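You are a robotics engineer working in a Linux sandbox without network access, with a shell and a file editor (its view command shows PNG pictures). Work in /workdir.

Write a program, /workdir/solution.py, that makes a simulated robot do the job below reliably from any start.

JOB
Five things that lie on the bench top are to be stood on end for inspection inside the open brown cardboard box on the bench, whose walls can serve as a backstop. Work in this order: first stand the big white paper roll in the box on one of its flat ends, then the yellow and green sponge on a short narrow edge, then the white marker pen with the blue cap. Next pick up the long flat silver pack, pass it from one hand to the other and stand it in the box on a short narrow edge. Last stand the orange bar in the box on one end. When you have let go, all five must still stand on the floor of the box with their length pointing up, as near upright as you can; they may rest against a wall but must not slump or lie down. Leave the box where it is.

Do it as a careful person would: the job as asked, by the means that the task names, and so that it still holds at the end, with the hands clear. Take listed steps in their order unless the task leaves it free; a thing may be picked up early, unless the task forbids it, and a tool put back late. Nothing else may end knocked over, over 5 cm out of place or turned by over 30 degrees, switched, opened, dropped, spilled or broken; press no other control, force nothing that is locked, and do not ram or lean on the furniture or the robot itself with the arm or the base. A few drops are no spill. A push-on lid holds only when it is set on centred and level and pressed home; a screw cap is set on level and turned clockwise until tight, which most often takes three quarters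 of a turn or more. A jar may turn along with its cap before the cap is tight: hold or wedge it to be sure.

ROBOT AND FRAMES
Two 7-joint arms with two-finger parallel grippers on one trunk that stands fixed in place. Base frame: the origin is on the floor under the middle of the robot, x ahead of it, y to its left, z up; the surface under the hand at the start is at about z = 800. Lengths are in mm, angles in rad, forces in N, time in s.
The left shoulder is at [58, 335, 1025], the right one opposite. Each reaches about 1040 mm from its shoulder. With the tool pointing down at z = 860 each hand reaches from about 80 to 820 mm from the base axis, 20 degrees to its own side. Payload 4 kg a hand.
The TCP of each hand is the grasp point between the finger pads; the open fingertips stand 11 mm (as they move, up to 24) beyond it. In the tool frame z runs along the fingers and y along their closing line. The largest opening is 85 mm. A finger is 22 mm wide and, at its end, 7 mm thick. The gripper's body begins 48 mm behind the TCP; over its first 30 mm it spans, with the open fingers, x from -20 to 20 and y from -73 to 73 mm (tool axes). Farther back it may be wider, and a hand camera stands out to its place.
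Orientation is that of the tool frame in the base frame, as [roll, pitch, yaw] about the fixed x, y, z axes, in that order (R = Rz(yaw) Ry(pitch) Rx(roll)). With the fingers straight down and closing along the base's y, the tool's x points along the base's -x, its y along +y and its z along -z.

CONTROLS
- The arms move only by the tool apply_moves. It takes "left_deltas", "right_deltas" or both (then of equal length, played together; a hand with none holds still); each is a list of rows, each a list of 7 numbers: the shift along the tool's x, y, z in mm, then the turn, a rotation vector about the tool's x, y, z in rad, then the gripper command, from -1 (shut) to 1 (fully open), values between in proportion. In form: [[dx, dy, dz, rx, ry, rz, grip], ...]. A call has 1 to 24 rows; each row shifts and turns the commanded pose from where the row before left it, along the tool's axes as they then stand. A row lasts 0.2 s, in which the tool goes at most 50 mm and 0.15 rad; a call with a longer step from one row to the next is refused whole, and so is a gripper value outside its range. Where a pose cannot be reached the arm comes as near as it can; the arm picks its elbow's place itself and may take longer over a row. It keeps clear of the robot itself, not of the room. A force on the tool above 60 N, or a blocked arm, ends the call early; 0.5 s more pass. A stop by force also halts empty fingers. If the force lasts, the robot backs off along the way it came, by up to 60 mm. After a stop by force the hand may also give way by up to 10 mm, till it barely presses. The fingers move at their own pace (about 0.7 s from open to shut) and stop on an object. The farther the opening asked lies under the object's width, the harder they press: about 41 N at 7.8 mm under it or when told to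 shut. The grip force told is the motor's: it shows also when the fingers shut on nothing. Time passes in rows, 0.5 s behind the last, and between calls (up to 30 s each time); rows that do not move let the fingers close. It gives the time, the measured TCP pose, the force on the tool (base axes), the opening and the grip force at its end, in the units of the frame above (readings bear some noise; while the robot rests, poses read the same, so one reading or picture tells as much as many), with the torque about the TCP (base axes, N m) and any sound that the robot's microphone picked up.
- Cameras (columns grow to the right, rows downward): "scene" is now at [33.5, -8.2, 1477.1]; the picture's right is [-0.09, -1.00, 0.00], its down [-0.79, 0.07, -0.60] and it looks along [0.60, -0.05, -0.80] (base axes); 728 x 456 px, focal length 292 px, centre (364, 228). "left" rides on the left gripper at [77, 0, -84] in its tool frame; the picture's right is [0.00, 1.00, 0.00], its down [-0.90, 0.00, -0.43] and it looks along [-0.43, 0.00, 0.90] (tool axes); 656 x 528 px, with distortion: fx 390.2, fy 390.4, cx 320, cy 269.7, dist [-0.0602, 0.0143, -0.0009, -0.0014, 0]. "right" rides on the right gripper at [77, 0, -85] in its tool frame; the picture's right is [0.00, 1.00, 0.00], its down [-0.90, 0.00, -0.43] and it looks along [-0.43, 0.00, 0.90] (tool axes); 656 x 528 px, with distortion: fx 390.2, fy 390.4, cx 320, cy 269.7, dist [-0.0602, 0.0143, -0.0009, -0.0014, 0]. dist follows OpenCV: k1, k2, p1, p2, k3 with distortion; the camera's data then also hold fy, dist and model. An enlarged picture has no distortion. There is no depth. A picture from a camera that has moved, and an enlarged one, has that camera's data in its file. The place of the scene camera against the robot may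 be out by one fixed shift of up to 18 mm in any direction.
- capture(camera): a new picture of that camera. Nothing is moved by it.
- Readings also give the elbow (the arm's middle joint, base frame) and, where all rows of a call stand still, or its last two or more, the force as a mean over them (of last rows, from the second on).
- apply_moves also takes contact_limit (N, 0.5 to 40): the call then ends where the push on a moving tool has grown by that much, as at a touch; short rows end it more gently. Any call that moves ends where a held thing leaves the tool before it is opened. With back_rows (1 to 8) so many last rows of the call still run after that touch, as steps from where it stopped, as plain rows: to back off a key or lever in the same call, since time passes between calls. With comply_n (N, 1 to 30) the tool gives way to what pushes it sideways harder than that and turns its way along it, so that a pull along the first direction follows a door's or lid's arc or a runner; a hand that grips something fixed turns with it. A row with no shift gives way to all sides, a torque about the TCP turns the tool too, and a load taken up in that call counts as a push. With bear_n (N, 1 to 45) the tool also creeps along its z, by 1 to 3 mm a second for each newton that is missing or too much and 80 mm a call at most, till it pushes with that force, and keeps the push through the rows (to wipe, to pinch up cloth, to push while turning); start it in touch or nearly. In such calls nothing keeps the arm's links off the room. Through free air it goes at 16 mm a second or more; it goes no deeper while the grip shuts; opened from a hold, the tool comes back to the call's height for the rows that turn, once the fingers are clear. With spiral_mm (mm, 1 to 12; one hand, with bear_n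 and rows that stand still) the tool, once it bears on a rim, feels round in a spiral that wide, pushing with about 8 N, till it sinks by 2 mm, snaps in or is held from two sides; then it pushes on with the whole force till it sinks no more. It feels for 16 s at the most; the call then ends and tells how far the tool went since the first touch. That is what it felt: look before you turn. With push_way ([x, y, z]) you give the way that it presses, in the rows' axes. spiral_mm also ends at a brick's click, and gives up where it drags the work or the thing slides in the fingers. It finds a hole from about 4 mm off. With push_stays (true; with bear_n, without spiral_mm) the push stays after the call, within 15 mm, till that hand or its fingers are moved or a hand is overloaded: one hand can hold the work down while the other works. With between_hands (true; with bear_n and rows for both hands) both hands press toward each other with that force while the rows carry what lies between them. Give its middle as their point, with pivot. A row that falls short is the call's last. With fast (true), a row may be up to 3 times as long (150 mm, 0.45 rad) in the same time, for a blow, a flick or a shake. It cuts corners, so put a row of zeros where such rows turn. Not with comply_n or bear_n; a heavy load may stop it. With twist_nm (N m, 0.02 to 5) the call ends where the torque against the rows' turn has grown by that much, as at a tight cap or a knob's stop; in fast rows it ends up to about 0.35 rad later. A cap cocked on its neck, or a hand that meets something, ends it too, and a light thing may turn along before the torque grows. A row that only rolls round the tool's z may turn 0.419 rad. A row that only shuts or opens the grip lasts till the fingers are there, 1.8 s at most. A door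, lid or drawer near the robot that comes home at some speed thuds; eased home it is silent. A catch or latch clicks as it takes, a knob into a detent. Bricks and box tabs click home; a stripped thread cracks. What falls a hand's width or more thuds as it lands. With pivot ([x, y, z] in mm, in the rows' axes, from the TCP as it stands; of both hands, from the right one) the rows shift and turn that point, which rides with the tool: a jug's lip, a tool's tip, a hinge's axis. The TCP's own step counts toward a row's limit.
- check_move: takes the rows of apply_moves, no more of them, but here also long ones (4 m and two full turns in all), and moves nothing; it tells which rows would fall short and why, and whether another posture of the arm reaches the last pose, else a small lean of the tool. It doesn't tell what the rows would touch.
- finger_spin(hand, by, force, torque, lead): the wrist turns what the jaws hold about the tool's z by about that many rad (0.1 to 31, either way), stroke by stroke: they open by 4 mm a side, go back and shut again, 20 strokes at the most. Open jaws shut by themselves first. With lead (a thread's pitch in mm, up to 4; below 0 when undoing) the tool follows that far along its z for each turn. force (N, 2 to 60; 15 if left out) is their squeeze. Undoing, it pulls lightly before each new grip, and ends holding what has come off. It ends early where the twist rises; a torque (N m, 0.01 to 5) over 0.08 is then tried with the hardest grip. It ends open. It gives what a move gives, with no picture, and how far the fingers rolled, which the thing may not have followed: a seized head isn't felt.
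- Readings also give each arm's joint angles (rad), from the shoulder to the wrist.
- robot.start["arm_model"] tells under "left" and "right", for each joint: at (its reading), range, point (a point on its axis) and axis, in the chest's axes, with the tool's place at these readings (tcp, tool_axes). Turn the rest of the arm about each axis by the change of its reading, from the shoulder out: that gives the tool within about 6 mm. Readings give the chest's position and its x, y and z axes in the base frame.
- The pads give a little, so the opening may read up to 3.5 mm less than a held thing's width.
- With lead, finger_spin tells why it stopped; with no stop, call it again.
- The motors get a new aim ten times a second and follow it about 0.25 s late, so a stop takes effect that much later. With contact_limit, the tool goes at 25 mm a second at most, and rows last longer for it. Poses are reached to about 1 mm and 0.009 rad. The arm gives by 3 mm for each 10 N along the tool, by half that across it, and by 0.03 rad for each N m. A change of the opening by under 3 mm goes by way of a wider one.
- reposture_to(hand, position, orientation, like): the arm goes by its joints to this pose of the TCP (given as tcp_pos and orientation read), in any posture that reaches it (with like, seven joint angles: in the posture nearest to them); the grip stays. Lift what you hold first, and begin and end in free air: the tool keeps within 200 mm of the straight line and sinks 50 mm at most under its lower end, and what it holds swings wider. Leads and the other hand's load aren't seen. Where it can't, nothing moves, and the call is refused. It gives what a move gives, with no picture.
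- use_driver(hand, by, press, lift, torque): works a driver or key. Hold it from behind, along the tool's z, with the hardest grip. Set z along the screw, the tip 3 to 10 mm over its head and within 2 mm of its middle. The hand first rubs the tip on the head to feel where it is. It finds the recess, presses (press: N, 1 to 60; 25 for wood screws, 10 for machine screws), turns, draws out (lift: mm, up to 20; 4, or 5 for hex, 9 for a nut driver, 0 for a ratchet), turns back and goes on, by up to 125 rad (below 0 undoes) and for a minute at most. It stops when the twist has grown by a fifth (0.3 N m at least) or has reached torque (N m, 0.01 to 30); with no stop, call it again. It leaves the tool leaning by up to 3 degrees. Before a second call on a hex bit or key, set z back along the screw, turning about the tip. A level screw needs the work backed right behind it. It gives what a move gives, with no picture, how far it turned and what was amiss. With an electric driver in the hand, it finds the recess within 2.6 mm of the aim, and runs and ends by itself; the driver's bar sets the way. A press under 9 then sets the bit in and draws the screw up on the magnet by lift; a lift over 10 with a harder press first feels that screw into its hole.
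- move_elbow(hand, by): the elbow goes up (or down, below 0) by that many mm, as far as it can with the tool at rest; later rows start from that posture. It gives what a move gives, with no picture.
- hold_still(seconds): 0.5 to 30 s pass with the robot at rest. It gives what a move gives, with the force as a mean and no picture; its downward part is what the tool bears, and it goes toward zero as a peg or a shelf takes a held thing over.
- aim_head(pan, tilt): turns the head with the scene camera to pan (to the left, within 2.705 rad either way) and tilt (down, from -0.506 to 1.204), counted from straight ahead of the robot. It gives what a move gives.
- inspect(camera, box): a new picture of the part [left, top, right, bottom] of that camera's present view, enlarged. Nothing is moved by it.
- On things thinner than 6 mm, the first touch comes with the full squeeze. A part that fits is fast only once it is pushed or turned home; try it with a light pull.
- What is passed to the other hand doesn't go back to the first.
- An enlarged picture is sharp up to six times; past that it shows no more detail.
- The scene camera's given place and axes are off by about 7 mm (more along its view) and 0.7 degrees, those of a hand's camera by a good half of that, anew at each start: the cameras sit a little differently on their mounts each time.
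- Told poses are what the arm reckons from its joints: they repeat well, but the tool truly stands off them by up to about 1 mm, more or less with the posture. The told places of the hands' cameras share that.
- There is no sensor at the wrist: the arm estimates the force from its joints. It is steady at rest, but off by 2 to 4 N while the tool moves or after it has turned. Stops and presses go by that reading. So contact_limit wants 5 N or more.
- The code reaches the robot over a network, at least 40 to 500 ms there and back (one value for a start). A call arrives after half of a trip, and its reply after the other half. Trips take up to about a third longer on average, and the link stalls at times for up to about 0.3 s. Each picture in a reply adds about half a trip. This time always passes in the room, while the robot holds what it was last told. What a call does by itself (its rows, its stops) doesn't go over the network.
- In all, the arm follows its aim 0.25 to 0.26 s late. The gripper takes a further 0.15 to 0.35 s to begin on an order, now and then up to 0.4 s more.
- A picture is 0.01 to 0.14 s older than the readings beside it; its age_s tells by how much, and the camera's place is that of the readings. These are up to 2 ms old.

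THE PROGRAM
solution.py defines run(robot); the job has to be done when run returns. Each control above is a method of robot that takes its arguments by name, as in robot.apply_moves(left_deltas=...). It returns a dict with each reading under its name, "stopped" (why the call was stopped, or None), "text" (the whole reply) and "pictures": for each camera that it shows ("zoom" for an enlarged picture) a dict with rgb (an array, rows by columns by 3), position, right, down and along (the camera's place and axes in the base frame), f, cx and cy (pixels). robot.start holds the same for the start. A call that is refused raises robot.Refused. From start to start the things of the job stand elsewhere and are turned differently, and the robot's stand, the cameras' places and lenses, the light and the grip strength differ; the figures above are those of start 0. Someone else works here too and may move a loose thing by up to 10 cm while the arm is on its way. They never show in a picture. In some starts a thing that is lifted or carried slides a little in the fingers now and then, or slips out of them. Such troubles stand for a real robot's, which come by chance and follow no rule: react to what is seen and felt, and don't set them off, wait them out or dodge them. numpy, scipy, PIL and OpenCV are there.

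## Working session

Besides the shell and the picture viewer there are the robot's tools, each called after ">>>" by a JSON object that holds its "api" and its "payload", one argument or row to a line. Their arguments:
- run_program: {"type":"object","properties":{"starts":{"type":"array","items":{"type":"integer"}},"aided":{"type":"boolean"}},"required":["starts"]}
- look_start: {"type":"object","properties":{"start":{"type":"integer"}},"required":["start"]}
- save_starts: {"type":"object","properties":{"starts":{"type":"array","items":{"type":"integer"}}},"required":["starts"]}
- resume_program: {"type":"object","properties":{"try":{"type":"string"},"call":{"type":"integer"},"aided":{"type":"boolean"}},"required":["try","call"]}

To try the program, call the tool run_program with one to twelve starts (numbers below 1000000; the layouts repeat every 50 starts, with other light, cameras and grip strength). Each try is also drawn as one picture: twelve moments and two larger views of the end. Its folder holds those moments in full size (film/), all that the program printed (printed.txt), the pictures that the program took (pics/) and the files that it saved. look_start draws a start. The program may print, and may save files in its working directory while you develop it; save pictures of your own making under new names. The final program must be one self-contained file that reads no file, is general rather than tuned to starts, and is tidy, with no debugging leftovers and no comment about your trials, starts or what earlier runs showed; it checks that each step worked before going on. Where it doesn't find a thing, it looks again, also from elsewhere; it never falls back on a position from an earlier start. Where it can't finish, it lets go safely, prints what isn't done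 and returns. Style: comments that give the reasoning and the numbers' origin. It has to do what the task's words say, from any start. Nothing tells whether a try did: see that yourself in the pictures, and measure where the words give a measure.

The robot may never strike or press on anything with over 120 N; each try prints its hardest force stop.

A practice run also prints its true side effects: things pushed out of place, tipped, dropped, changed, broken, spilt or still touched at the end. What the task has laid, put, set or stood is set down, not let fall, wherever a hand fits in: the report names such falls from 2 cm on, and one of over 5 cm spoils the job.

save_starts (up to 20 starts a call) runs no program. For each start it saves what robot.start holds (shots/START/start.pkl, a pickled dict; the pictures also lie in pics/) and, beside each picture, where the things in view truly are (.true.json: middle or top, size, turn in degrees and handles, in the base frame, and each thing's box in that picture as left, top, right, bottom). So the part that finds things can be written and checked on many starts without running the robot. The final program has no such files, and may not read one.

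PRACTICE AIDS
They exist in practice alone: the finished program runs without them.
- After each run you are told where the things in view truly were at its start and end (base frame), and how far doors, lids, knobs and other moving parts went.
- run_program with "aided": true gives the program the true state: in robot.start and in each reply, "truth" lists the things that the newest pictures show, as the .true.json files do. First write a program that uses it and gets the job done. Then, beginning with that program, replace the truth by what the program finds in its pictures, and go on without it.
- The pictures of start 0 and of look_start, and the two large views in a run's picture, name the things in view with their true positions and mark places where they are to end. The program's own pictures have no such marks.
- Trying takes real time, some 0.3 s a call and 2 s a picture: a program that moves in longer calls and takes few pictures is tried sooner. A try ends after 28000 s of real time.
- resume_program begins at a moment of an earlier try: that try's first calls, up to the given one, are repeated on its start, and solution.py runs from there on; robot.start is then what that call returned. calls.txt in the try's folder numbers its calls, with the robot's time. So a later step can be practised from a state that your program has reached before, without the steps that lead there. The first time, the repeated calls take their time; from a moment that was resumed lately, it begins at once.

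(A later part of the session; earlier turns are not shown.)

```bash
cd /workdir && ls && wc -l src/*.py && cat src/a_head.py src/b_arm.py src/c_things.py
```

```text
__pycache__
aided.py
build.py
c1.py
cal.py
col.py
dev.py
ds.py
f1.py
f2.py
f3.py
f4.py
f5.py
fake.py
gv.py
kin.py
lib0.py
mont.py
pics
runs
shots
solution.py
src
start0
t1.py
t2.py
t3.py
t4.py
t5.py
t6.py
tab.py
truth.py
v
  114 src/a_head.py
  165 src/b_arm.py
  132 src/c_things.py
  222 src/d_room.py
  244 src/e_plan.py
  110 src/f_bot.py
  215 src/g_views.py
  280 src/h_fit.py
  183 src/m_job.py
 1665 total
"""Stand five things on end in an open carton with a two-armed robot.

The plan in short:

* A thing that lies flat is gripped with the hand leaning along its length.  Turned upright,
  it then hangs from a hand that slants over the carton's near wall.  The slant is also what
  lets the arm reach the far side of the carton.
* Roll, sponge and pen have flat ends and stand free.  Pack and bar end in thin crimped seams,
  so they are leant against a wall by a few degrees.
* The five places are chosen together, so that no later hand sweeps an earlier thing.
* A thing that the placing hand cannot grip as it lies is first laid down where it can.  The
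  pack goes from hand to hand in the air.

Lengths are in mm and angles in rad.  Poses are 4 x 4 matrices in the base frame.
"""
import itertools
from collections import namedtuple
from dataclasses import dataclass, field, replace
from functools import cached_property

import cv2
import numpy as np
from scipy.optimize import least_squares
from scipy.spatial import ConvexHull
from scipy.spatial.distance import cdist
from scipy.spatial.transform import Rotation

HANDS = ("left", "right")
OTHER = {"left": "right", "right": "left"}
X, Y, Z = np.eye(3)
DEG = np.pi / 180

# The bench height is given with the job; the carton's sizes are measured.
BENCH_Z = 800.0
BOX_OUTER = np.array([180.0, 135.0])  # half length and half width
BOX_WALL = 4.0
BOX_INNER = BOX_OUTER - BOX_WALL
FLOOR_Z = BENCH_Z + BOX_WALL
RIM_Z = BENCH_Z + 170.0
FLAP_DROP, FLAP_REACH = 132.0, 33.0  # the 135 mm flaps hang from the rim, 12 degrees outward


class Setback(Exception):
    """A step did not work.  The thing in question is looked for again and tried anew."""


# ------------------------------------------------------------------------------------------
# Poses
# ------------------------------------------------------------------------------------------

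def pose(position=(0, 0, 0), axes=np.eye(3)):
    """One pose or a stack of poses, from positions and rotation matrices."""
    position, axes = np.asarray(position, float), np.asarray(axes, float)
    result = np.zeros(np.broadcast_shapes(position.shape[:-1], axes.shape[:-2]) + (4, 4))
    result[..., :3, :3], result[..., :3, 3], result[..., 3, 3] = axes, position, 1
    return result


def turn(axis, angle):
    """Rotation matrices about a unit axis (Rodrigues' formula), one for each angle."""
    cross = np.cross(np.eye(3), axis)
    angle = np.asarray(angle, float)[..., None, None]
    return np.eye(3) + np.sin(angle) * cross + (1 - np.cos(angle)) * (cross @ cross)


def inverse(frame):
    back = np.swapaxes(frame[..., :3, :3], -1, -2)
    return pose(-(back @ frame[..., :3, 3:])[..., 0], back)


def carry(frame, points):
    """Points given in a frame, expressed in that frame's parent."""
    return points @ np.swapaxes(frame[..., :3, :3], -1, -2) + frame[..., None, :3, 3]


def shifted(frame, offset):
    """The pose moved by an offset along the base axes."""
    return pose(frame[..., :3, 3] + offset, frame[..., :3, :3])


def backed(tool, distance):
    """The tool's pose drawn back along its fingers."""
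    return shifted(tool, -distance * tool[..., :3, 2])


def difference(first, second):
    """Distance and angle between two poses."""
    angle = Rotation.from_matrix(first[:3, :3].T @ second[:3, :3]).magnitude()
    return np.linalg.norm(first[:3, 3] - second[:3, 3]), angle


def between(first, second, step, angle_step):
    """Evenly spaced poses on the straight way from the first pose (left out) to the second."""
    distance, angle = difference(first, second)
    count = int(max(distance / step, angle / angle_step)) + 1
    share = np.arange(1, count + 1)[:, None] / count
    swing = Rotation.from_matrix(first[:3, :3].T @ second[:3, :3]).as_rotvec()
    return pose(first[:3, 3] + share * (second[:3, 3] - first[:3, 3]),
                first[:3, :3] @ Rotation.from_rotvec(share * swing).as_matrix())


def unit(vectors):
    return vectors / np.maximum(np.linalg.norm(vectors, axis=-1, keepdims=True), 1e-9)


def wrapped(angle):
    return (angle + np.pi) % (2 * np.pi) - np.pi


def grid(*ranges):
    """All combinations of the values in the ranges, one to a row."""
    return np.stack(np.meshgrid(*ranges, indexing="ij"), -1).reshape(-1, len(ranges)).astype(float)


# ------------------------------------------------------------------------------------------
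# The arms: kinematics and outline
# ------------------------------------------------------------------------------------------

FULL_OPENING = 85.0
JOINT_MARGIN = 0.12  # nearer to a joint's end the robot swings its elbow to get away from it
MAX_STRETCH = 729.0  # shoulder to wrist; the straight arm measures 735 and cannot be steered


def fingertip_reach(opening):
    """How far the fingertips stand beyond the TCP.

    The fingers swing on 57 mm links; the other numbers fit the given 11 mm (open) and 24 mm.
    """
    return np.sqrt(57.15 ** 2 - (opening / 2 - 5.8) ** 2) - 32.8


def finger_balls(opening):
    """Points (x, y, z, radius 0) on the edges of both fingers, in the tool frame."""
    points = [(x, side * (opening / 2 + y), fingertip_reach(opening) - back, 0)
              for back, thickness in ((0, 7), (13, 10), (26, 13), (38, 13))
              for x, y, side in itertools.product((-11, 11), (0, thickness), (-1, 1))]
    return np.array(points, float)


def hand_balls(opening):
    """Balls (x, y, z, radius) that cover the hand behind its fingers, measured from pictures."""
    half, tip = opening / 2, fingertip_reach(opening)
    crank = (55 + opening / 9, -67 - opening * 0.3)
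    balls = []
    for side, share in itertools.product((-1, 1), (0, 1 / 3, 2 / 3, 1)):
        y, z = (1 - share) * np.array([half + 22, tip - 48]) + share * np.array(crank)
        balls += [(x, side * y, z, 10) for x in (-5, 5)]  # outer links
        y, z = (1 - share) * np.array([half + 7, tip - 42]) + share * np.array([13, -77])
        balls += [(x, side * y, z, 8) for x in (-13, 13)]  # inner links
    balls += [(0, y, z, 17) for y, z in ((0, -64), (-24, -86), (24, -86))]  # palm
    balls += [(0, 0, z, 40) for z in range(-135, -250, -16)]  # flange and wrist tube
    balls += [(x, y, -112, 10) for x, y in 29 * turn(Z, np.arange(8) * 45 * DEG)[:, :2, 0]]
    balls += [(-45, y, z, 10) for y in (-16, 0, 16) for z in (-91, -102, -113)]  # block below
    balls += [(79, 0, -99, 22), (52, 0, -118, 10)]  # camera and its stalk
    balls += [(x, y, -152, 17) for x in (45, 62) for y in (-34, -11, 11, 34)]  # white housing
    return np.array(balls, float)


# A rough cover of the open hand, for keeping the arms apart and away from the robot's body.
ROUGH_HAND = np.array([(0, -38, -10, 30), (0, 38, -10, 30), (0, -42, -65, 38), (0, 42, -65, 38),
                       (-10, 0, -115, 52), (75, 0, -102, 28), (40, 0, -152, 58), (0, 0, -205, 45)], float)


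class Arm:
    """One arm, built from the model that the robot reports."""

    def __init__(self, start, hand):
        model = start["arm_model"][hand]
        chest = pose(start["chest position"], np.transpose(start["chest axes"]))
        points = carry(chest, np.array(model["point"]))
        axes = unit(np.array(model["axis"]) @ chest[:3, :3].T)
        tool = chest @ pose(model["tcp"], np.transpose(model["tool_axes"]))
        for i, reading in enumerate(model["at"]):  # turn every joint back to zero
            back = turn(axes[i], -reading)
            undo = pose(points[i] - back @ points[i], back)
            points[i + 1:], axes[i + 1:] = carry(undo, points[i + 1:]), axes[i + 1:] @ back.T
            tool = undo @ tool
        self.points, self.axes, self.tool_at_zero = points, axes, tool
        self.low, self.high = np.transpose(model["range"]) + [[JOINT_MARGIN], [-JOINT_MARGIN]]
        self.signs = np.sign(axes.sum(1))  # at zero each axis is along or against y or z
        self.shoulder = np.array([*points[0, :2], points[1, 2]])
        self.upper, self.fore, self.last = np.diff([*points[[1, 3, 5], 2], tool[2, 3]])

    def chain(self, joints):
        """The tool's pose, and a point on and the direction of each joint's axis."""
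        joints = np.asarray(joints, float)
        link = pose(np.zeros(joints.shape[:-1] + (3,)))
        points, axes = [], []
        for i, (point, axis) in enumerate(zip(self.points, self.axes)):
            points.append(link[..., :3, :3] @ point + link[..., :3, 3])
            axes.append(link[..., :3, :3] @ axis)
            swing = turn(axis, joints[..., i])
            link = link @ pose(point - swing @ point, swing)
        return link @ self.tool_at_zero, np.stack(points, -2), np.stack(axes, -2)

    def tool(self, joints):
        return self.chain(joints)[0]

    def outline(self, joints):
        """The tool's pose, and the centres and radii of balls that cover the arm's links."""
        tool, points, _ = self.chain(joints)
        shoulder, elbow, wrist = (points[..., i:i + 1, :] for i in (1, 3, 5))
        upper = shoulder + np.linspace(0, 1, 7)[:, None] * (elbow - shoulder)
        fore = elbow + np.linspace(0, 1, 7)[1:, None] * (wrist - elbow)
        neck = carry(tool, np.array([[0, 0, -275.0]]))
        radii = np.array([70, 65, 55, 55, 55, 65, 70, 65, 55, 50, 50, 55, 56, 50], float)
        return tool, np.concatenate([upper, fore, neck], -2), radii

    def stretch(self, tool):
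        """Distance from the shoulder to the wrist for poses of the tool."""
        return np.linalg.norm(tool[..., :3, 3] - self.last * tool[..., :3, 2] - self.shoulder, axis=-1)

    def postures(self, tools, swivels):
        """Joint angles for poses of the tool, and which of them are within range.

        There are two postures (wrist bent either way) for each swivel of the elbow from its
        highest place.  The closed form leaves out the links' 6 mm offsets; `settle` adds them.
        """
        reach = (tools[:, :3, 3] - self.last * tools[:, :3, 2] - self.shoulder)[:, None]
        stretch = np.linalg.norm(reach, axis=-1, keepdims=True)
        along = reach / stretch
        side = unit(np.cross(Z, along))
        swivels = np.asarray(swivels, float)[:, None]
        outward = np.cos(swivels) * np.cross(along, side) + np.sin(swivels) * side
        rise = np.arccos(np.clip((self.upper ** 2 + stretch ** 2 - self.fore ** 2)
                                 / (2 * self.upper * stretch), -1, 1))
        bend = np.arccos(np.clip((stretch[..., 0] ** 2 - self.upper ** 2 - self.fore ** 2)
                                 / (2 * self.upper * self.fore), -1, 1))
        upper_z = np.cos(rise) * along + np.sin(rise) * outward
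        hinge = np.cross(outward, along)
        upper = np.stack([np.cross(hinge, upper_z), hinge, upper_z], -1)
        wrist = (np.swapaxes(upper @ turn(Y, bend), -1, -2)
                 @ tools[:, None, :3, :3] @ self.tool_at_zero[:3, :3].T)
        first, second = self._ball_joint(upper)
        prefer_first = abs(first[..., ::2]).sum(-1) <= abs(second[..., ::2]).sum(-1)
        shoulder = np.where(prefer_first[..., None], first, second)
        bend = np.broadcast_to(bend[..., None], shoulder.shape[:-1] + (1,))
        joints = self.signs * np.concatenate(
            [np.concatenate([shoulder, bend, angles], -1) for angles in self._ball_joint(wrist)], 1)
        return joints, self.in_range(joints) & (stretch[..., 0] < MAX_STRETCH)

    @staticmethod
    def _ball_joint(rotation):
        """The two sets of z-y-z angles that give a rotation."""
        angles = np.stack([np.arctan2(rotation[..., 1, 2], rotation[..., 0, 2]),
                           np.arccos(np.clip(rotation[..., 2, 2], -1, 1)),
                           np.arctan2(rotation[..., 2, 1], -rotation[..., 2, 0])], -1)
        return angles, wrapped(angles * [1, -1, 1] + [np.pi, 0, np.pi])

    def in_range(self, joints):
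        return ((joints >= self.low) & (joints <= self.high)).all(-1)

    def settle(self, joints, goal, rounds=4):
        """Reach a nearby pose with the least change of the joints, as the robot's rows do."""
        for _ in range(rounds):
            tool, points, axes = self.chain(joints)
            # Turns count as arcs of 300 mm radius, so that both kinds of error weigh alike.
            jacobian = np.concatenate([np.cross(axes, tool[..., None, :3, 3] - points), 300 * axes], -1)
            twist = np.cross(tool[..., :3, :3], goal[..., :3, :3], axis=-2).sum(-1) / 2
            error = np.concatenate([goal[..., :3, 3] - tool[..., :3, 3], 300 * twist], -1)
            weights = np.linalg.solve(np.swapaxes(jacobian, -1, -2) @ jacobian + 25 * np.eye(6),
                                      error[..., None])
            joints = joints + np.clip((jacobian @ weights)[..., 0], -0.3, 0.3)
        return joints

    def follow(self, joints, goals):
        """The postures along straight moves through the goals, and whether they can be held."""
        path, fine = [joints], self.in_range(joints)
        previous = self.tool(np.reshape(joints, (-1, 7))[0])
        for goal in goals:
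            for step in between(previous, goal, 20, 0.1):
                joints = self.settle(joints, step, rounds=2)
                miss = np.linalg.norm(self.tool(joints)[..., :3, 3] - step[:3, 3], axis=-1)
                fine = fine & self.in_range(joints) & (miss < 1.5)
                path.append(joints)
            previous = goal
        return np.stack(path, -2), fine


# ------------------------------------------------------------------------------------------
# The things and the ways to grip them
# ------------------------------------------------------------------------------------------

@dataclass(frozen=True)
class Kind:
    """A thing of the job.  Its own frame has x through its thickness, y across, z lengthwise."""
    name: str
    size: tuple
    ends: tuple  # (1 or -1: which end of z is to be the top, height of the grip over the middle)
    slants: tuple  # of the hand from the vertical as it stands the thing up, in degrees
    is_round: bool = False
    is_soft: bool = False
    seam: float = 0.0  # length over which a wrapper runs out into its thin crimped end

    @property
    def half(self):
        return np.array(self.size) / 2

    def footprint(self):
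        """Centres and the radius of discs that cover it as it stands, seen from above."""
        x, y, _ = self.half
        if self.is_round:
            return np.zeros((1, 3)), y
        return np.outer([-2 / 3, 0, 2 / 3], Y * y), np.hypot(x, y / 3)

    def outline(self):
        """Points on its surface."""
        x, y, z = self.half
        if self.is_round:
            ring = y * turn(Z, np.arange(8) * 45 * DEG)[:, :2, 0]
        else:
            ring = grid([-x, x], [-y, 0, y])
        points = [(*point, height) for height in np.linspace(self.seam - z, z - self.seam, 6) for point in ring]
        return np.array(points + [(0, side, end) for side in (-y, 0, y) for end in (-z, z) if self.seam])


# Gripping high up keeps the hand near the carton's rim.  The pen (cap at -z) stands on either
# end, but is always held by its barrel, because the clip on the cap would cock it.
ROLL = Kind("paper roll", (66, 66, 80), ((1, 20),), (20, 30, 42, 50, 58), is_round=True)
SPONGE = Kind("sponge", (32, 60, 90), ((1, 23),), (20, 30, 42, 50, 58), is_soft=True)
PEN = Kind("marker pen", (18, 18, 135), ((1, 35), (-1, 4)), (46, 53, 60, 68), is_round=True)
PACK = Kind("silver pack", (20, 49, 166), ((1, 44),), (50, 60, 68, 75), seam=20)
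BAR = Kind("orange bar", (28, 30, 125), ((1, 23),), (46, 53, 60, 68), seam=22)
ORDER = (ROLL, SPONGE, PEN, PACK, BAR)

PAD_MIDDLE = 12.0  # the part of the pad that bears lies this far behind the fingertip
TIP_GAP = 3.0  # between the fingertips and the surface that the gripped thing lies against
HALF_TURN = pose(axes=turn(X, np.pi))
LYING = np.c_[Z, -Y, X]  # the axes of a thing that lies flat, with its length along x


def upright(top):
    """The thing's own frame within a frame whose z points to the end that is to be the top."""
    return np.eye(4) if top > 0 else HALF_TURN


def symmetries(kind, where):
    """The poses that stand for the same placement of a thing.

    A round thing is taken with x as far up as can be, or from all sides if it stands.
    """
    if not kind.is_round:
        angles = [0, np.pi]
    elif abs(where[2, 2]) > 0.9:
        angles = np.arange(12) * 30 * DEG
    else:
        angles = [np.arctan2(where[2, 1], where[2, 0])]
    poses = where @ pose(axes=turn(Z, angles))
    return poses if len(kind.ends) == 2 else np.concatenate([poses, poses @ HALF_TURN])


def side_grip(kind, slant, top, height):
    """A grip, that is the tool's pose in the thing's frame.

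    The fingers close across y.  They come from the side of +x, at `slant` degrees from the
    length, with the camera toward the top.  They stop short of the far face, and of a thing
    that is to lean they take only the nearer part, which keeps them off the wall.
    """
    thickness, width, _ = kind.size
    sin, cos = np.sin(slant * DEG), np.cos(slant * DEG)
    depth = min(thickness - TIP_GAP, 19 if kind.seam else np.inf)  # of the fingertips' corner
    middle = max(0, thickness / 2 - depth + PAD_MIDDLE * sin + 11 * abs(cos))
    pad = pose([middle, 0, height], np.c_[[-cos, 0, sin], Y, [-sin, 0, -cos]])
    return upright(top) @ backed(pad, fingertip_reach(width) - PAD_MIDDLE)


def side_grips(kind, slants):
    return [side_grip(kind, slant, *end) for slant in slants for end in kind.ends]


def top_of(grip):
    """The end that a grip makes the top, which is where the camera is."""
    return np.sign(grip[2, 0])


def free_opening(kind):
    """An opening that leaves room for a few mm of error on each side of a thing."""
    return min(FULL_OPENING, kind.size[1] + 26)


def release_opening(kind):
    return min(FULL_OPENING, kind.size[1] + 14)


# A hand's shape for collision checks: balls in the tool frame, and for each the distance by
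# which it may come nearer than the rest to the bench and the carton.
Shape = namedtuple("Shape", "centres radii slack")


def hand_shape(openings, kind=None, grip=None):
    """The hand at the given openings, with the thing that it holds, if any.

    Fingertips are meant to work close to a surface, and a held thing is meant to touch it.
    """
    parts = [(hand_balls(opening), 0) for opening in openings]
    parts += [(finger_balls(opening), 8) for opening in openings]
    if kind:
        points = carry(inverse(grip), kind.outline())
        parts.append((np.c_[points, np.zeros(len(points))], 12))
    balls = np.unique(np.concatenate([np.c_[part, np.full(len(part), slack)] for part, slack in parts]), axis=0)
    return Shape(balls[:, :3], balls[:, 3], balls[:, 4])


def carrying_shape(kind, grip):
    return hand_shape([kind.size[1]], kind, grip)


def placing_shape(kind, grip):
    return hand_shape([kind.size[1], release_opening(kind)], kind, grip)
```

```bash
cd /workdir && cat src/d_room.py src/e_plan.py
```

```text
# ------------------------------------------------------------------------------------------
# The room: what there is to keep clear of
# ------------------------------------------------------------------------------------------

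CLOSE_GAP = 7.0  # least clearance in slow, straight moves
TRAVEL_GAP = 25.0  # least clearance on the way from one place to the next


def block_distance(excess):
    """Signed distance from a block, given by how much each coordinate exceeds its extent."""
    return np.linalg.norm(np.maximum(excess, 0), axis=-1) + np.minimum(excess.max(-1), 0)


def ball_gap(centres, radii, other_centres, other_radii):
    """Least gap between two sets of balls; either set may be a stack of sets."""
    squares = ((centres ** 2).sum(-1)[..., :, None] + (other_centres ** 2).sum(-1)[..., None, :]
               - 2 * centres @ np.swapaxes(other_centres, -1, -2))
    return (np.sqrt(np.maximum(squares, 0)) - radii[:, None] - other_radii).min((-1, -2))


@dataclass
class Room:
    arms: dict
    joints: dict
    corner: np.ndarray = None  # the bench top's front left corner
    box: np.ndarray = None  # the carton's pose; its origin is on the bench, x along its length
    things: dict = field(default_factory=dict)  # the poses of the things that no hand holds
    least_gap: float = CLOSE_GAP

    def copy(self, without=None):
        things = {kind: where for kind, where in self.things.items() if kind is not without}
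        return replace(self, joints=dict(self.joints), things=things)

    def in_box(self, point):
        return (abs(carry(inverse(self.box), point[None])[0, :2]) < BOX_OUTER).all()

    def way_out(self, kind, where):
        """The shift that draws a thing on the bench out from under the carton's flaps."""
        points = carry(inverse(self.box) @ where, kind.outline())
        outside = abs(points[:, :2]) - BOX_OUTER
        nearest = outside.max(1).argmin()
        side = outside[nearest].argmax()
        lacking = FLAP_REACH + CLOSE_GAP - outside[nearest, side]
        if lacking <= 0 or self.in_box(where[:3, 3]):
            return np.zeros(3)
        return lacking * np.sign(points[nearest, side]) * self.box[:3, side] + 3 * Z

    def box_distance(self, points):
        """Distance from the bench top and from the carton's floor, walls and flaps."""
        local = carry(inverse(self.box), points)
        outside = np.maximum(abs(local[..., 0]) - BOX_INNER[0], abs(local[..., 1]) - BOX_INNER[1])
        above = points[..., 2] - RIM_Z
        flap = BOX_WALL + np.interp(above, [-FLAP_DROP, 0], [FLAP_REACH, 5])
        walls = block_distance(np.stack([np.maximum(-outside, outside - flap), above], -1))
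        return np.minimum(walls, points[..., 2] - np.where(outside < 0, FLOOR_Z, BENCH_Z))

    def furniture_distance(self, points):
        """Distance from the fittings around the work area, which are fixed to the bench."""
        x, y = np.moveaxis(points[..., :2] - self.corner, -1, 0)
        z = points[..., 2]
        shelf = block_distance(np.stack([-x, 50 - y], -1))
        scale = block_distance(np.stack([340 - x, y + 925, z - 935], -1))
        display = block_distance(np.stack([640 - x, y + 950, z - 1250], -1))
        snack = block_distance(np.stack([abs(x - 530) - 72, abs(y + 140) - 55, z - 845], -1))
        outside_box = (abs(carry(inverse(self.box), points)[..., :2]) > BOX_OUTER).any(-1)
        low = np.where(outside_box, np.minimum(scale, snack), np.inf)
        return np.minimum.reduce([shelf, display, low, 830 - x])

    def thing_distance(self, points):
        distance = np.full(points.shape[:-1], np.inf)
        for kind, where in self.things.items():
            local = abs(carry(inverse(where), points))
            if kind.is_round:
                excess = np.stack([np.hypot(local[..., 0], local[..., 1]), local[..., 2]], -1) - kind.half[1:]
            else:
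                excess = local - kind.half
            distance = np.minimum(distance, block_distance(excess))
        return distance

    def hand_gap(self, tools, shape):
        """Clearance of a hand from its surroundings, for each pose of the tool."""
        points = carry(tools, shape.centres)
        distance = np.minimum.reduce([self.box_distance(points) + shape.slack,
                                      self.furniture_distance(points), self.thing_distance(points)])
        return (distance - shape.radii).min(-1)

    def arm_balls(self, hand, joints):
        tool, centres, radii = self.arms[hand].outline(joints)
        return np.concatenate([centres, carry(tool, ROUGH_HAND[:, :3])], -2), np.r_[radii, ROUGH_HAND[:, 3]]

    def link_gap(self, hand, joints):
        """Clearance of an arm's links from the room, and of the whole arm from the robot's body."""
        centres, radii = self.arm_balls(hand, joints)
        count = len(radii) - len(ROUGH_HAND)
        links = centres[..., :count, :]
        room = np.minimum(self.box_distance(links), self.furniture_distance(links)) - radii[:count]
        head = block_distance(np.stack([np.hypot(centres[..., 0] + 20, centres[..., 1]) - 100,
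                                        centres[..., 2] - 1560], -1)) - radii
        base = self.arms[hand].shoulder - np.outer([0, 90, 180, 270], Z)
        return np.minimum.reduce([
            room.min(-1), head.min(-1),
            ball_gap(centres[..., count - 2:, :], radii[count - 2:], links[..., :4, :], radii[:4]),
            ball_gap(centres[..., count - 2:, :], radii[count - 2:], base, np.full(4, 60.0))])

    def gap(self, hand, joints, shape, beside=None):
        """Clearance of an arm in each posture from everything, the other arm included.

        `beside` is the other hand's shape, for the finer check that hands close together need.
        """
        tools = self.arms[hand].tool(joints)
        other = OTHER[hand]
        mine, theirs = self.arm_balls(hand, joints), self.arm_balls(other, self.joints[other])
        if beside is None:
            apart = np.minimum(ball_gap(*mine, *theirs) - 15,
                               ball_gap(carry(tools, shape.centres[::3]), shape.radii[::3], *theirs))
        else:
            links = -len(ROUGH_HAND)
            their_hand = carry(self.arms[other].tool(self.joints[other]), beside.centres)
            apart = np.minimum.reduce([
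                ball_gap(mine[0][..., :links, :], mine[1][:links], *theirs),
                ball_gap(*mine, theirs[0][:links], theirs[1][:links]),
                ball_gap(carry(tools, shape.centres), shape.radii, their_hand, beside.radii)])
        return np.minimum.reduce([self.hand_gap(tools, shape), self.link_gap(hand, joints), apart])


# ------------------------------------------------------------------------------------------
# Planning moves
# ------------------------------------------------------------------------------------------

SWIVELS = np.linspace(-1.2, 1.2, 13)
PARK = np.array([-0.4, -0.48, 0, 2.15, 0, 1.47, 0])  # the hand hangs beside the trunk, short of the bench


def posture_for(room, hand, tools, shape, beside=None):
    """The best posture at the first pose from which straight moves pass through the others.

    Returns (cost, joints at the first pose, joints at the last), or None if there is none.
    """
    arm = room.arms[hand]
    joints, fine = arm.postures(np.array(tools), SWIVELS)
    joints = joints[0][fine[0]]
    if not fine.any(1).all():
        return None
    joints = joints[room.link_gap(hand, joints) > room.least_gap]
    if not len(joints):
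        return None
    paths, fine = arm.follow(arm.settle(joints, tools[0]), tools[1:])
    paths = paths[fine]
    if not len(paths):
        return None
    # Best is a short way there, with the elbow up, the wrist bent and all joints well in range.
    room_left = np.minimum(paths - arm.low, arm.high - paths).min((1, 2))
    link_gap = room.link_gap(hand, paths).min(1)
    costs = (0.5 * abs(paths[:, 0] - room.joints[hand]).max(1) + 0.4 * abs(paths[:, 0, 2])
             + 4 * np.maximum(0, 0.25 - abs(paths[:, :, 5]).min(1))
             + 4 * np.maximum(0, 0.2 - room_left) + np.maximum(0, 45 - link_gap) / 15)
    for best in np.argsort(costs)[:5]:
        gap = room.gap(hand, paths[best], shape, beside).min()
        if gap >= room.least_gap:
            return costs[best] + max(0, 16 - gap) / 8, paths[best, 0], paths[best, -1]
    return None


def route(room, hand, goal, shape, beside=None):
    """Postures that lead to the goal on straight lines in joint space, or None.

    Where the direct line is not free, two trees of postures are grown toward each other.
    """
    arm, start = room.arms[hand], room.joints[hand]
    end_gaps = room.gap(hand, np.array([start, goal]), shape, beside)
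    end_places = arm.tool(np.array([start, goal]))[:, :3, 3]
    # A carried thing stays over the bench, where it can be found again should it fall.
    is_carrying = shape.slack.max() > 10
    limits = (min(room.corner[0] + 40, end_places[:, 0].min() - 5),
              max(room.corner[1] - 40, end_places[:, 1].max() + 5))

    def is_free(first, second):
        count = int(abs(second - first).sum() / 0.06) + 2
        postures = np.linspace(first, second, count)
        for part in (postures[2::5], postures):
            places = arm.tool(part)[:, :3, 3]
            if is_carrying and ((places[:, 0] < limits[0]) | (places[:, 1] > limits[1])).any():
                return False
            away = abs(part[:, None] - [start, goal]).max(-1)  # the ends may be tighter than the way
            needed = np.minimum(TRAVEL_GAP, (end_gaps - 2 + 40 * away).min(-1))
            if (room.gap(hand, part, shape, beside) < needed).any():
                return False
        return True

    if is_free(start, goal):
        return [goal]
    random = np.random.default_rng(0)
    trees = [[[start]], [[goal]]]  # each branch is the list of postures from the tree's root
    for attempt in range(500):
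        spread = 0.25 + attempt / 250
        aim = np.clip(start + random.random() * (goal - start) + random.normal(0, spread, 7), arm.low, arm.high)
        if abs(aim[5]) < 0.3 or room.gap(hand, aim, shape, beside) < TRAVEL_GAP:
            continue
        grown = []
        for tree in trees:
            branch = min(tree, key=lambda branch: abs(branch[-1] - aim).max() + 0.2 * len(branch))
            if is_free(branch[-1], aim):
                tree.append(branch + [aim])
                grown.append(tree[-1])
        if len(grown) == 2:
            path = grown[0] + grown[1][-2::-1]
            break
    else:
        return None
    for _ in range(3):  # pull the corners in as far as the room allows
        for i in range(len(path) - 2, 0, -1):
            if is_free(path[i - 1], path[i + 1]):
                del path[i]
                continue
            for joint in range(7):
                trial = path[i].copy()
                trial[joint] += 0.5 * ((path[i - 1][joint] + path[i + 1][joint]) / 2 - trial[joint])
                if is_free(path[i - 1], trial) and is_free(trial, path[i + 1]):
                    path[i] = trial
    return path[1:]


# ------------------------------------------------------------------------------------------
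# Planning grips and places
# ------------------------------------------------------------------------------------------

HOVER = 130.0  # how far from a thing the hand waits and looks before it goes in
LEAN = 3.0 * DEG  # pack and bar are let go at this lean, a little short of the wall
LEAN_GAP = 3.0
REGRIP_COST = 3.0
PLAN_GAP = CLOSE_GAP + 2  # leaves some play for the grip as it turns out

# A way for a hand to get to a thing at `where`, or to bring it there.  `hover` is the offset
# from the gripping pose to the waiting pose; `joints` and `end_joints` are the postures in them.
Reach = namedtuple("Reach", "cost hand where grip opening hover joints end_joints")

# A place in the carton.  `stand` is the upright thing's pose in the carton's frame.  The way in
# starts `setback` nearer to the robot than straight above.
Spot = namedtuple("Spot", "hand grip stand setback")


def cheapest(reaches):
    return min(filter(None, reaches), key=lambda reach: reach.cost, default=None)


def plan_reach(room, hand, kind, where, grip, beside=None):
    """How the hand gets to this grip on a thing and away with it, or None."""
    room, tool = room.copy(without=kind), where @ grip
    if tool[2, 2] > -0.2 or room.arms[hand].stretch(tool) > MAX_STRETCH:
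        return None
    for penalty, opening in enumerate((free_opening(kind), release_opening(kind))):
        shape = hand_shape([opening, kind.size[1]])
        if room.hand_gap(tool, shape) >= room.least_gap:
            break
    else:
        return None
    drawn = shifted(tool, room.way_out(kind, where))
    for steepness in (0.25, 1.5):  # in along the fingers shows the thing best; steeper needs less room
        hover = HOVER * unit(steepness * Z - tool[:3, 2])
        if room.in_box(where[:3, 3]):
            hover *= (RIM_Z + TRAVEL_GAP - FLOOR_Z) / hover[2]
        lift = between(drawn, shifted(drawn, hover), 25, 1)
        if room.hand_gap(lift, carrying_shape(kind, grip)).min() < room.least_gap:
            continue
        found = posture_for(room, hand, [shifted(tool, hover), tool], shape, beside)
        if found:
            return Reach(found[0] + steepness / 3 + penalty, hand, where, grip, opening, hover, *found[1:])
    return None


def plan_pick(room, hand, kind, where, grips, beside=None):
    """The best of the grips that the hand can take on a thing, or None."""
    return cheapest(plan_reach(room, hand, kind, variant, grip, beside)
                    for variant in symmetries(kind, where) for grip in grips)


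def plan_any_pick(room, hands, kind, where):
    """A grip that only serves to move the thing.  Slanting ones are best, for they can stand it up."""
    for least_gap, slants in itertools.product((CLOSE_GAP, 2), ((60, 72), (84,), (48, 96, 110, 125))):
        reach = cheapest(plan_pick(replace(room, least_gap=least_gap), hand, kind, where, side_grips(kind, slants))
                         for hand in hands)
        if reach:
            return reach
    return None


def plan_transfer(room, kind, hand, grip, places, spot, in_air):
    """Bring a held thing to one of the places, at which the hand of the spot can get its grip.

    Returns the reaches of both, or None.  Unless the thing stays in the air, the first hand is
    gone by the time the second comes.
    """
    places = places[room.hand_gap(places @ grip, carrying_shape(kind, grip)) > CLOSE_GAP]
    places = places[room.thing_distance(carry(places, kind.outline())).min(1) > 45]
    found = []
    for where in np.random.default_rng(0).permutation(places)[:300]:
        bring = plan_reach(room, hand, kind, where, grip)
        if not bring:
            continue
        later = room.copy()
        later.joints[hand] = bring.end_joints if in_air or hand == spot.hand else PARK
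        beside = hand_shape([free_opening(kind), kind.size[1]]) if in_air else None
        fetch = plan_pick(later, spot.hand, kind, where, [spot.grip], beside)
        if fetch:
            found.append((bring, fetch))
        if len(found) == 12:
            break
    return min(found, key=lambda pair: pair[0].cost + pair[1].cost, default=None)


def bench_places(room, kind, grip, standing):
    """Poses on the free front part of the bench, well away from its edges."""
    x, y, yaw = grid(room.corner[0] + np.arange(100, 300, 45), np.arange(-300, 301, 50), np.arange(24) * 15 * DEG).T
    if standing:
        places = pose(np.c_[x, y, np.full_like(x, BENCH_Z + kind.half[2])], turn(Z, yaw)) @ upright(top_of(grip))
    else:
        places = pose(np.c_[x, y, np.full_like(x, BENCH_Z + kind.half[0])], turn(Z, yaw) @ LYING)
    return places[abs(carry(inverse(room.box), places[:, :3, 3])[:, :2] / (BOX_OUTER + 110)).max(1) > 1]


def air_places(room, giver):
    """Level poses a little over the bench, with the giver's end toward the giver's side."""
    side = np.sign(room.arms[giver].shoulder[1])
    x, y, yaw = grid(room.corner[0] + np.arange(100, 250, 45), np.arange(-150, 151, 50), np.arange(45, 136, 15) * DEG).T
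    return pose(np.c_[x, y, np.full_like(x, BENCH_Z + 75)], turn(Z, side * yaw) @ LYING)


def way_in(tools, setback):
    """For poses at which a thing is let go: the pose over the rim and the one halfway in.

    Moving along the fingers keeps the hand's distance from the near wall's rim.
    """
    halfway = backed(tools, 60)
    rise = RIM_Z + TRAVEL_GAP - FLOOR_Z - (halfway - tools)[..., 2:3, 3]
    return shifted(halfway, rise * Z - setback * unit(tools[..., :3, 2] * [1, 1, 0])), halfway


def way_samples(tools, setback):
    entry, halfway = way_in(tools, setback)
    return np.stack([tools, (tools + halfway) / 2, halfway]
                    + [halfway + share * (entry - halfway) for share in (0.15, 0.3, 0.5, 0.75, 1)], -3)


def free_stands(kind, box, shoulder):
    """Upright poses all over the carton, in its frame, and their costs; x faces the hand."""
    span = BOX_INNER - kind.half[0] - 12
    x, y, swing = grid(np.linspace(-span[0], span[0], 21), np.linspace(-span[1], span[1], 17),
                       np.arange(-45, 46, 15) * DEG).T
    shoulder = carry(inverse(box), shoulder[None])[0]
    return pose(np.c_[x, y, np.full_like(x, BOX_WALL + kind.half[2])],
                turn(Z, np.arctan2(shoulder[1] - y, shoulder[0] - x) + swing)), np.zeros(len(x))


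def leaning_stands(kind, grip):
    """Poses along the walls from which the thing tips the last bit onto the wall, with costs.

    Flat on the wall is best.  Set askew, it rests on its seam and one edge, which holds as well.
    """
    poses, costs = [], []
    for skew in np.arange(-45, 46, 15) * DEG:
        leaning = pose(axes=turn(Z, skew) @ turn(Y, -LEAN)) @ pose(Z * kind.half[2])  # wall toward -x
        body = -carry(leaning, kind.outline())[:, 0].min()
        fingers = -carry(leaning @ grip, finger_balls(release_opening(kind))[:, :3])[:, 0].min()
        foot = max(body, fingers) + LEAN_GAP
        tipping = (foot - body) / np.cos(skew) / (kind.size[2] - kind.seam)
        for quarter in range(4):
            depth, span = BOX_INNER[quarter % 2], BOX_INNER[1 - quarter % 2] - kind.half[1] - 15
            feet = grid([foot - depth], np.arange(-span, span, 10), [BOX_WALL])
            poses.append(pose(axes=turn(Z, quarter * np.pi / 2)) @ pose(feet) @ leaning)
            costs.append(np.full(len(feet), tipping / (2 * DEG) + (skew / (35 * DEG)) ** 2))
    return np.concatenate(poses), np.concatenate(costs)


def reachable_spots(room, kind, hand, grip):
    """The places where a hand with this grip can stand the thing, and their costs."""
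    arm, shape = room.arms[hand], placing_shape(kind, grip)
    poses, pose_costs = leaning_stands(kind, grip) if kind.seam else free_stands(kind, room.box, arm.shoulder)
    poses = poses @ upright(top_of(grip))
    tools = room.box @ poses @ grip
    left = np.flatnonzero(arm.stretch(tools) < MAX_STRETCH - 3)
    left = np.random.default_rng(0).permutation(left)
    for thinning, most in ((9, 250), (1, 120)):  # a quick look at a few of the balls spares most of the work
        left = left[room.hand_gap(tools[left], Shape(*(part[::thinning] for part in shape))) > PLAN_GAP][:most]
    spots, costs = [], []
    for setback in (0, 60):
        if not len(left):
            break
        way = way_samples(tools[left], setback)
        gaps = room.hand_gap(way[:, 2::2], shape).min(1)
        link_gaps = np.inf
        for end in (way[:, 0], way[:, -1]):
            joints, fine = arm.postures(end, SWIVELS[2::4])
            link_gaps = np.minimum(link_gaps, np.where(fine, room.link_gap(hand, joints), -1))
        gaps = np.minimum(gaps, link_gaps.max(1))
        stretch = arm.stretch(way).max(1)
        good = (gaps > PLAN_GAP) & (stretch < MAX_STRETCH - 3)
        gaps = np.minimum(gaps, room.hand_gap(tools[left], Shape(*(part[shape.slack == 0] for part in shape))))
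        spots += [Spot(hand, grip, stand, setback) for stand in poses[left[good]]]
        costs += list((pose_costs[left] + np.maximum(0, 22 - gaps) ** 2 / 50
                       + np.maximum(0, stretch - 700) / 15)[good])
        left = left[~good]
    return spots, costs


def spot_options(room, kind, hands):
    """The places for a thing with any of its grips.  A grip that needs a regrip costs more."""
    options = [], []
    for hand, grip in itertools.product(hands, side_grips(kind, kind.slants)):
        spots, costs = reachable_spots(room, kind, hand, grip)
        if spots:
            is_direct = kind is PACK or kind not in room.things or plan_pick(room, hand, kind, room.things[kind], [grip])
            options[0].extend(spots)
            options[1].extend(cost + (0 if is_direct else REGRIP_COST) for cost in costs)
    return options


def plan_layout(options):
    """One place for each thing such that no hand comes near a thing that stands already.

    `options` maps the things, in their order, to (spots, costs).  The last thing has the least
    choice, so the search runs backward, keeping the best partial layouts.
    """
    beam = [(0.0, {})]
    for kind in reversed(options):
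        spots, costs = options[kind]
        if not spots:
            return None
        kept = np.argsort(costs)[:500]
        spots, costs = [spots[i] for i in kept], np.array(costs)[kept]
        centres, radius = kind.footprint()
        discs = carry(np.array([spot.stand for spot in spots]), centres)[..., :2]
        cells = np.unique(np.round(discs.mean(1) / 30), axis=0, return_inverse=True)[1].ravel()
        known_gaps, extended = {}, []
        for cost, chosen in beam:
            gaps = np.full(len(spots), np.inf)
            for later, spot in chosen.items():
                if id(spot) not in known_gaps:
                    known_gaps[id(spot)] = standing_gaps(discs, radius, kind.size[2], sweep(later, spot))
                gaps = np.minimum(gaps, known_gaps[id(spot)])
            # The pen falls at the lightest touch, so it gets the most room.
            crowding = np.maximum(0, (40 if kind is PEN else 28) - gaps) ** 2 / 120
            totals = cost + costs + np.where(gaps > PLAN_GAP, crowding, np.inf)
            ranked = np.argsort(totals)
            best_in_cell = ranked[np.sort(np.unique(cells[ranked], return_index=True)[1])]
            extended += [(totals[i], {kind: spots[i], **chosen})
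                         for i in best_in_cell[:12 if chosen else 40] if np.isfinite(totals[i])]
        beam = sorted(extended, key=lambda entry: entry[0])[:400]
    return (beam[0][1], beam[0][0]) if beam else None


def sweep(kind, spot):
    """Balls (in the carton's frame) that hand and thing pass through."""
    shape = placing_shape(kind, spot.grip)
    centres = carry(way_samples(spot.stand @ spot.grip, spot.setback), shape.centres)
    return np.c_[centres.reshape(-1, 3), np.tile(shape.radii, len(centres))]


def standing_gaps(discs, radius, height, balls):
    """Clearance from the balls of a thing that stands on each group of discs."""
    above = np.maximum(balls[:, 2] - BOX_WALL - height, 0)
    balls, above = balls[above - balls[:, 3] < 40], above[above - balls[:, 3] < 40]
    beside = np.maximum(cdist(discs.reshape(-1, 2), balls[:, :2]) - radius, 0)
    gaps = (np.sqrt(beside ** 2 + above ** 2) - balls[:, 3]).min(1, initial=np.inf)
    return gaps.reshape(len(discs), -1).min(1)
```

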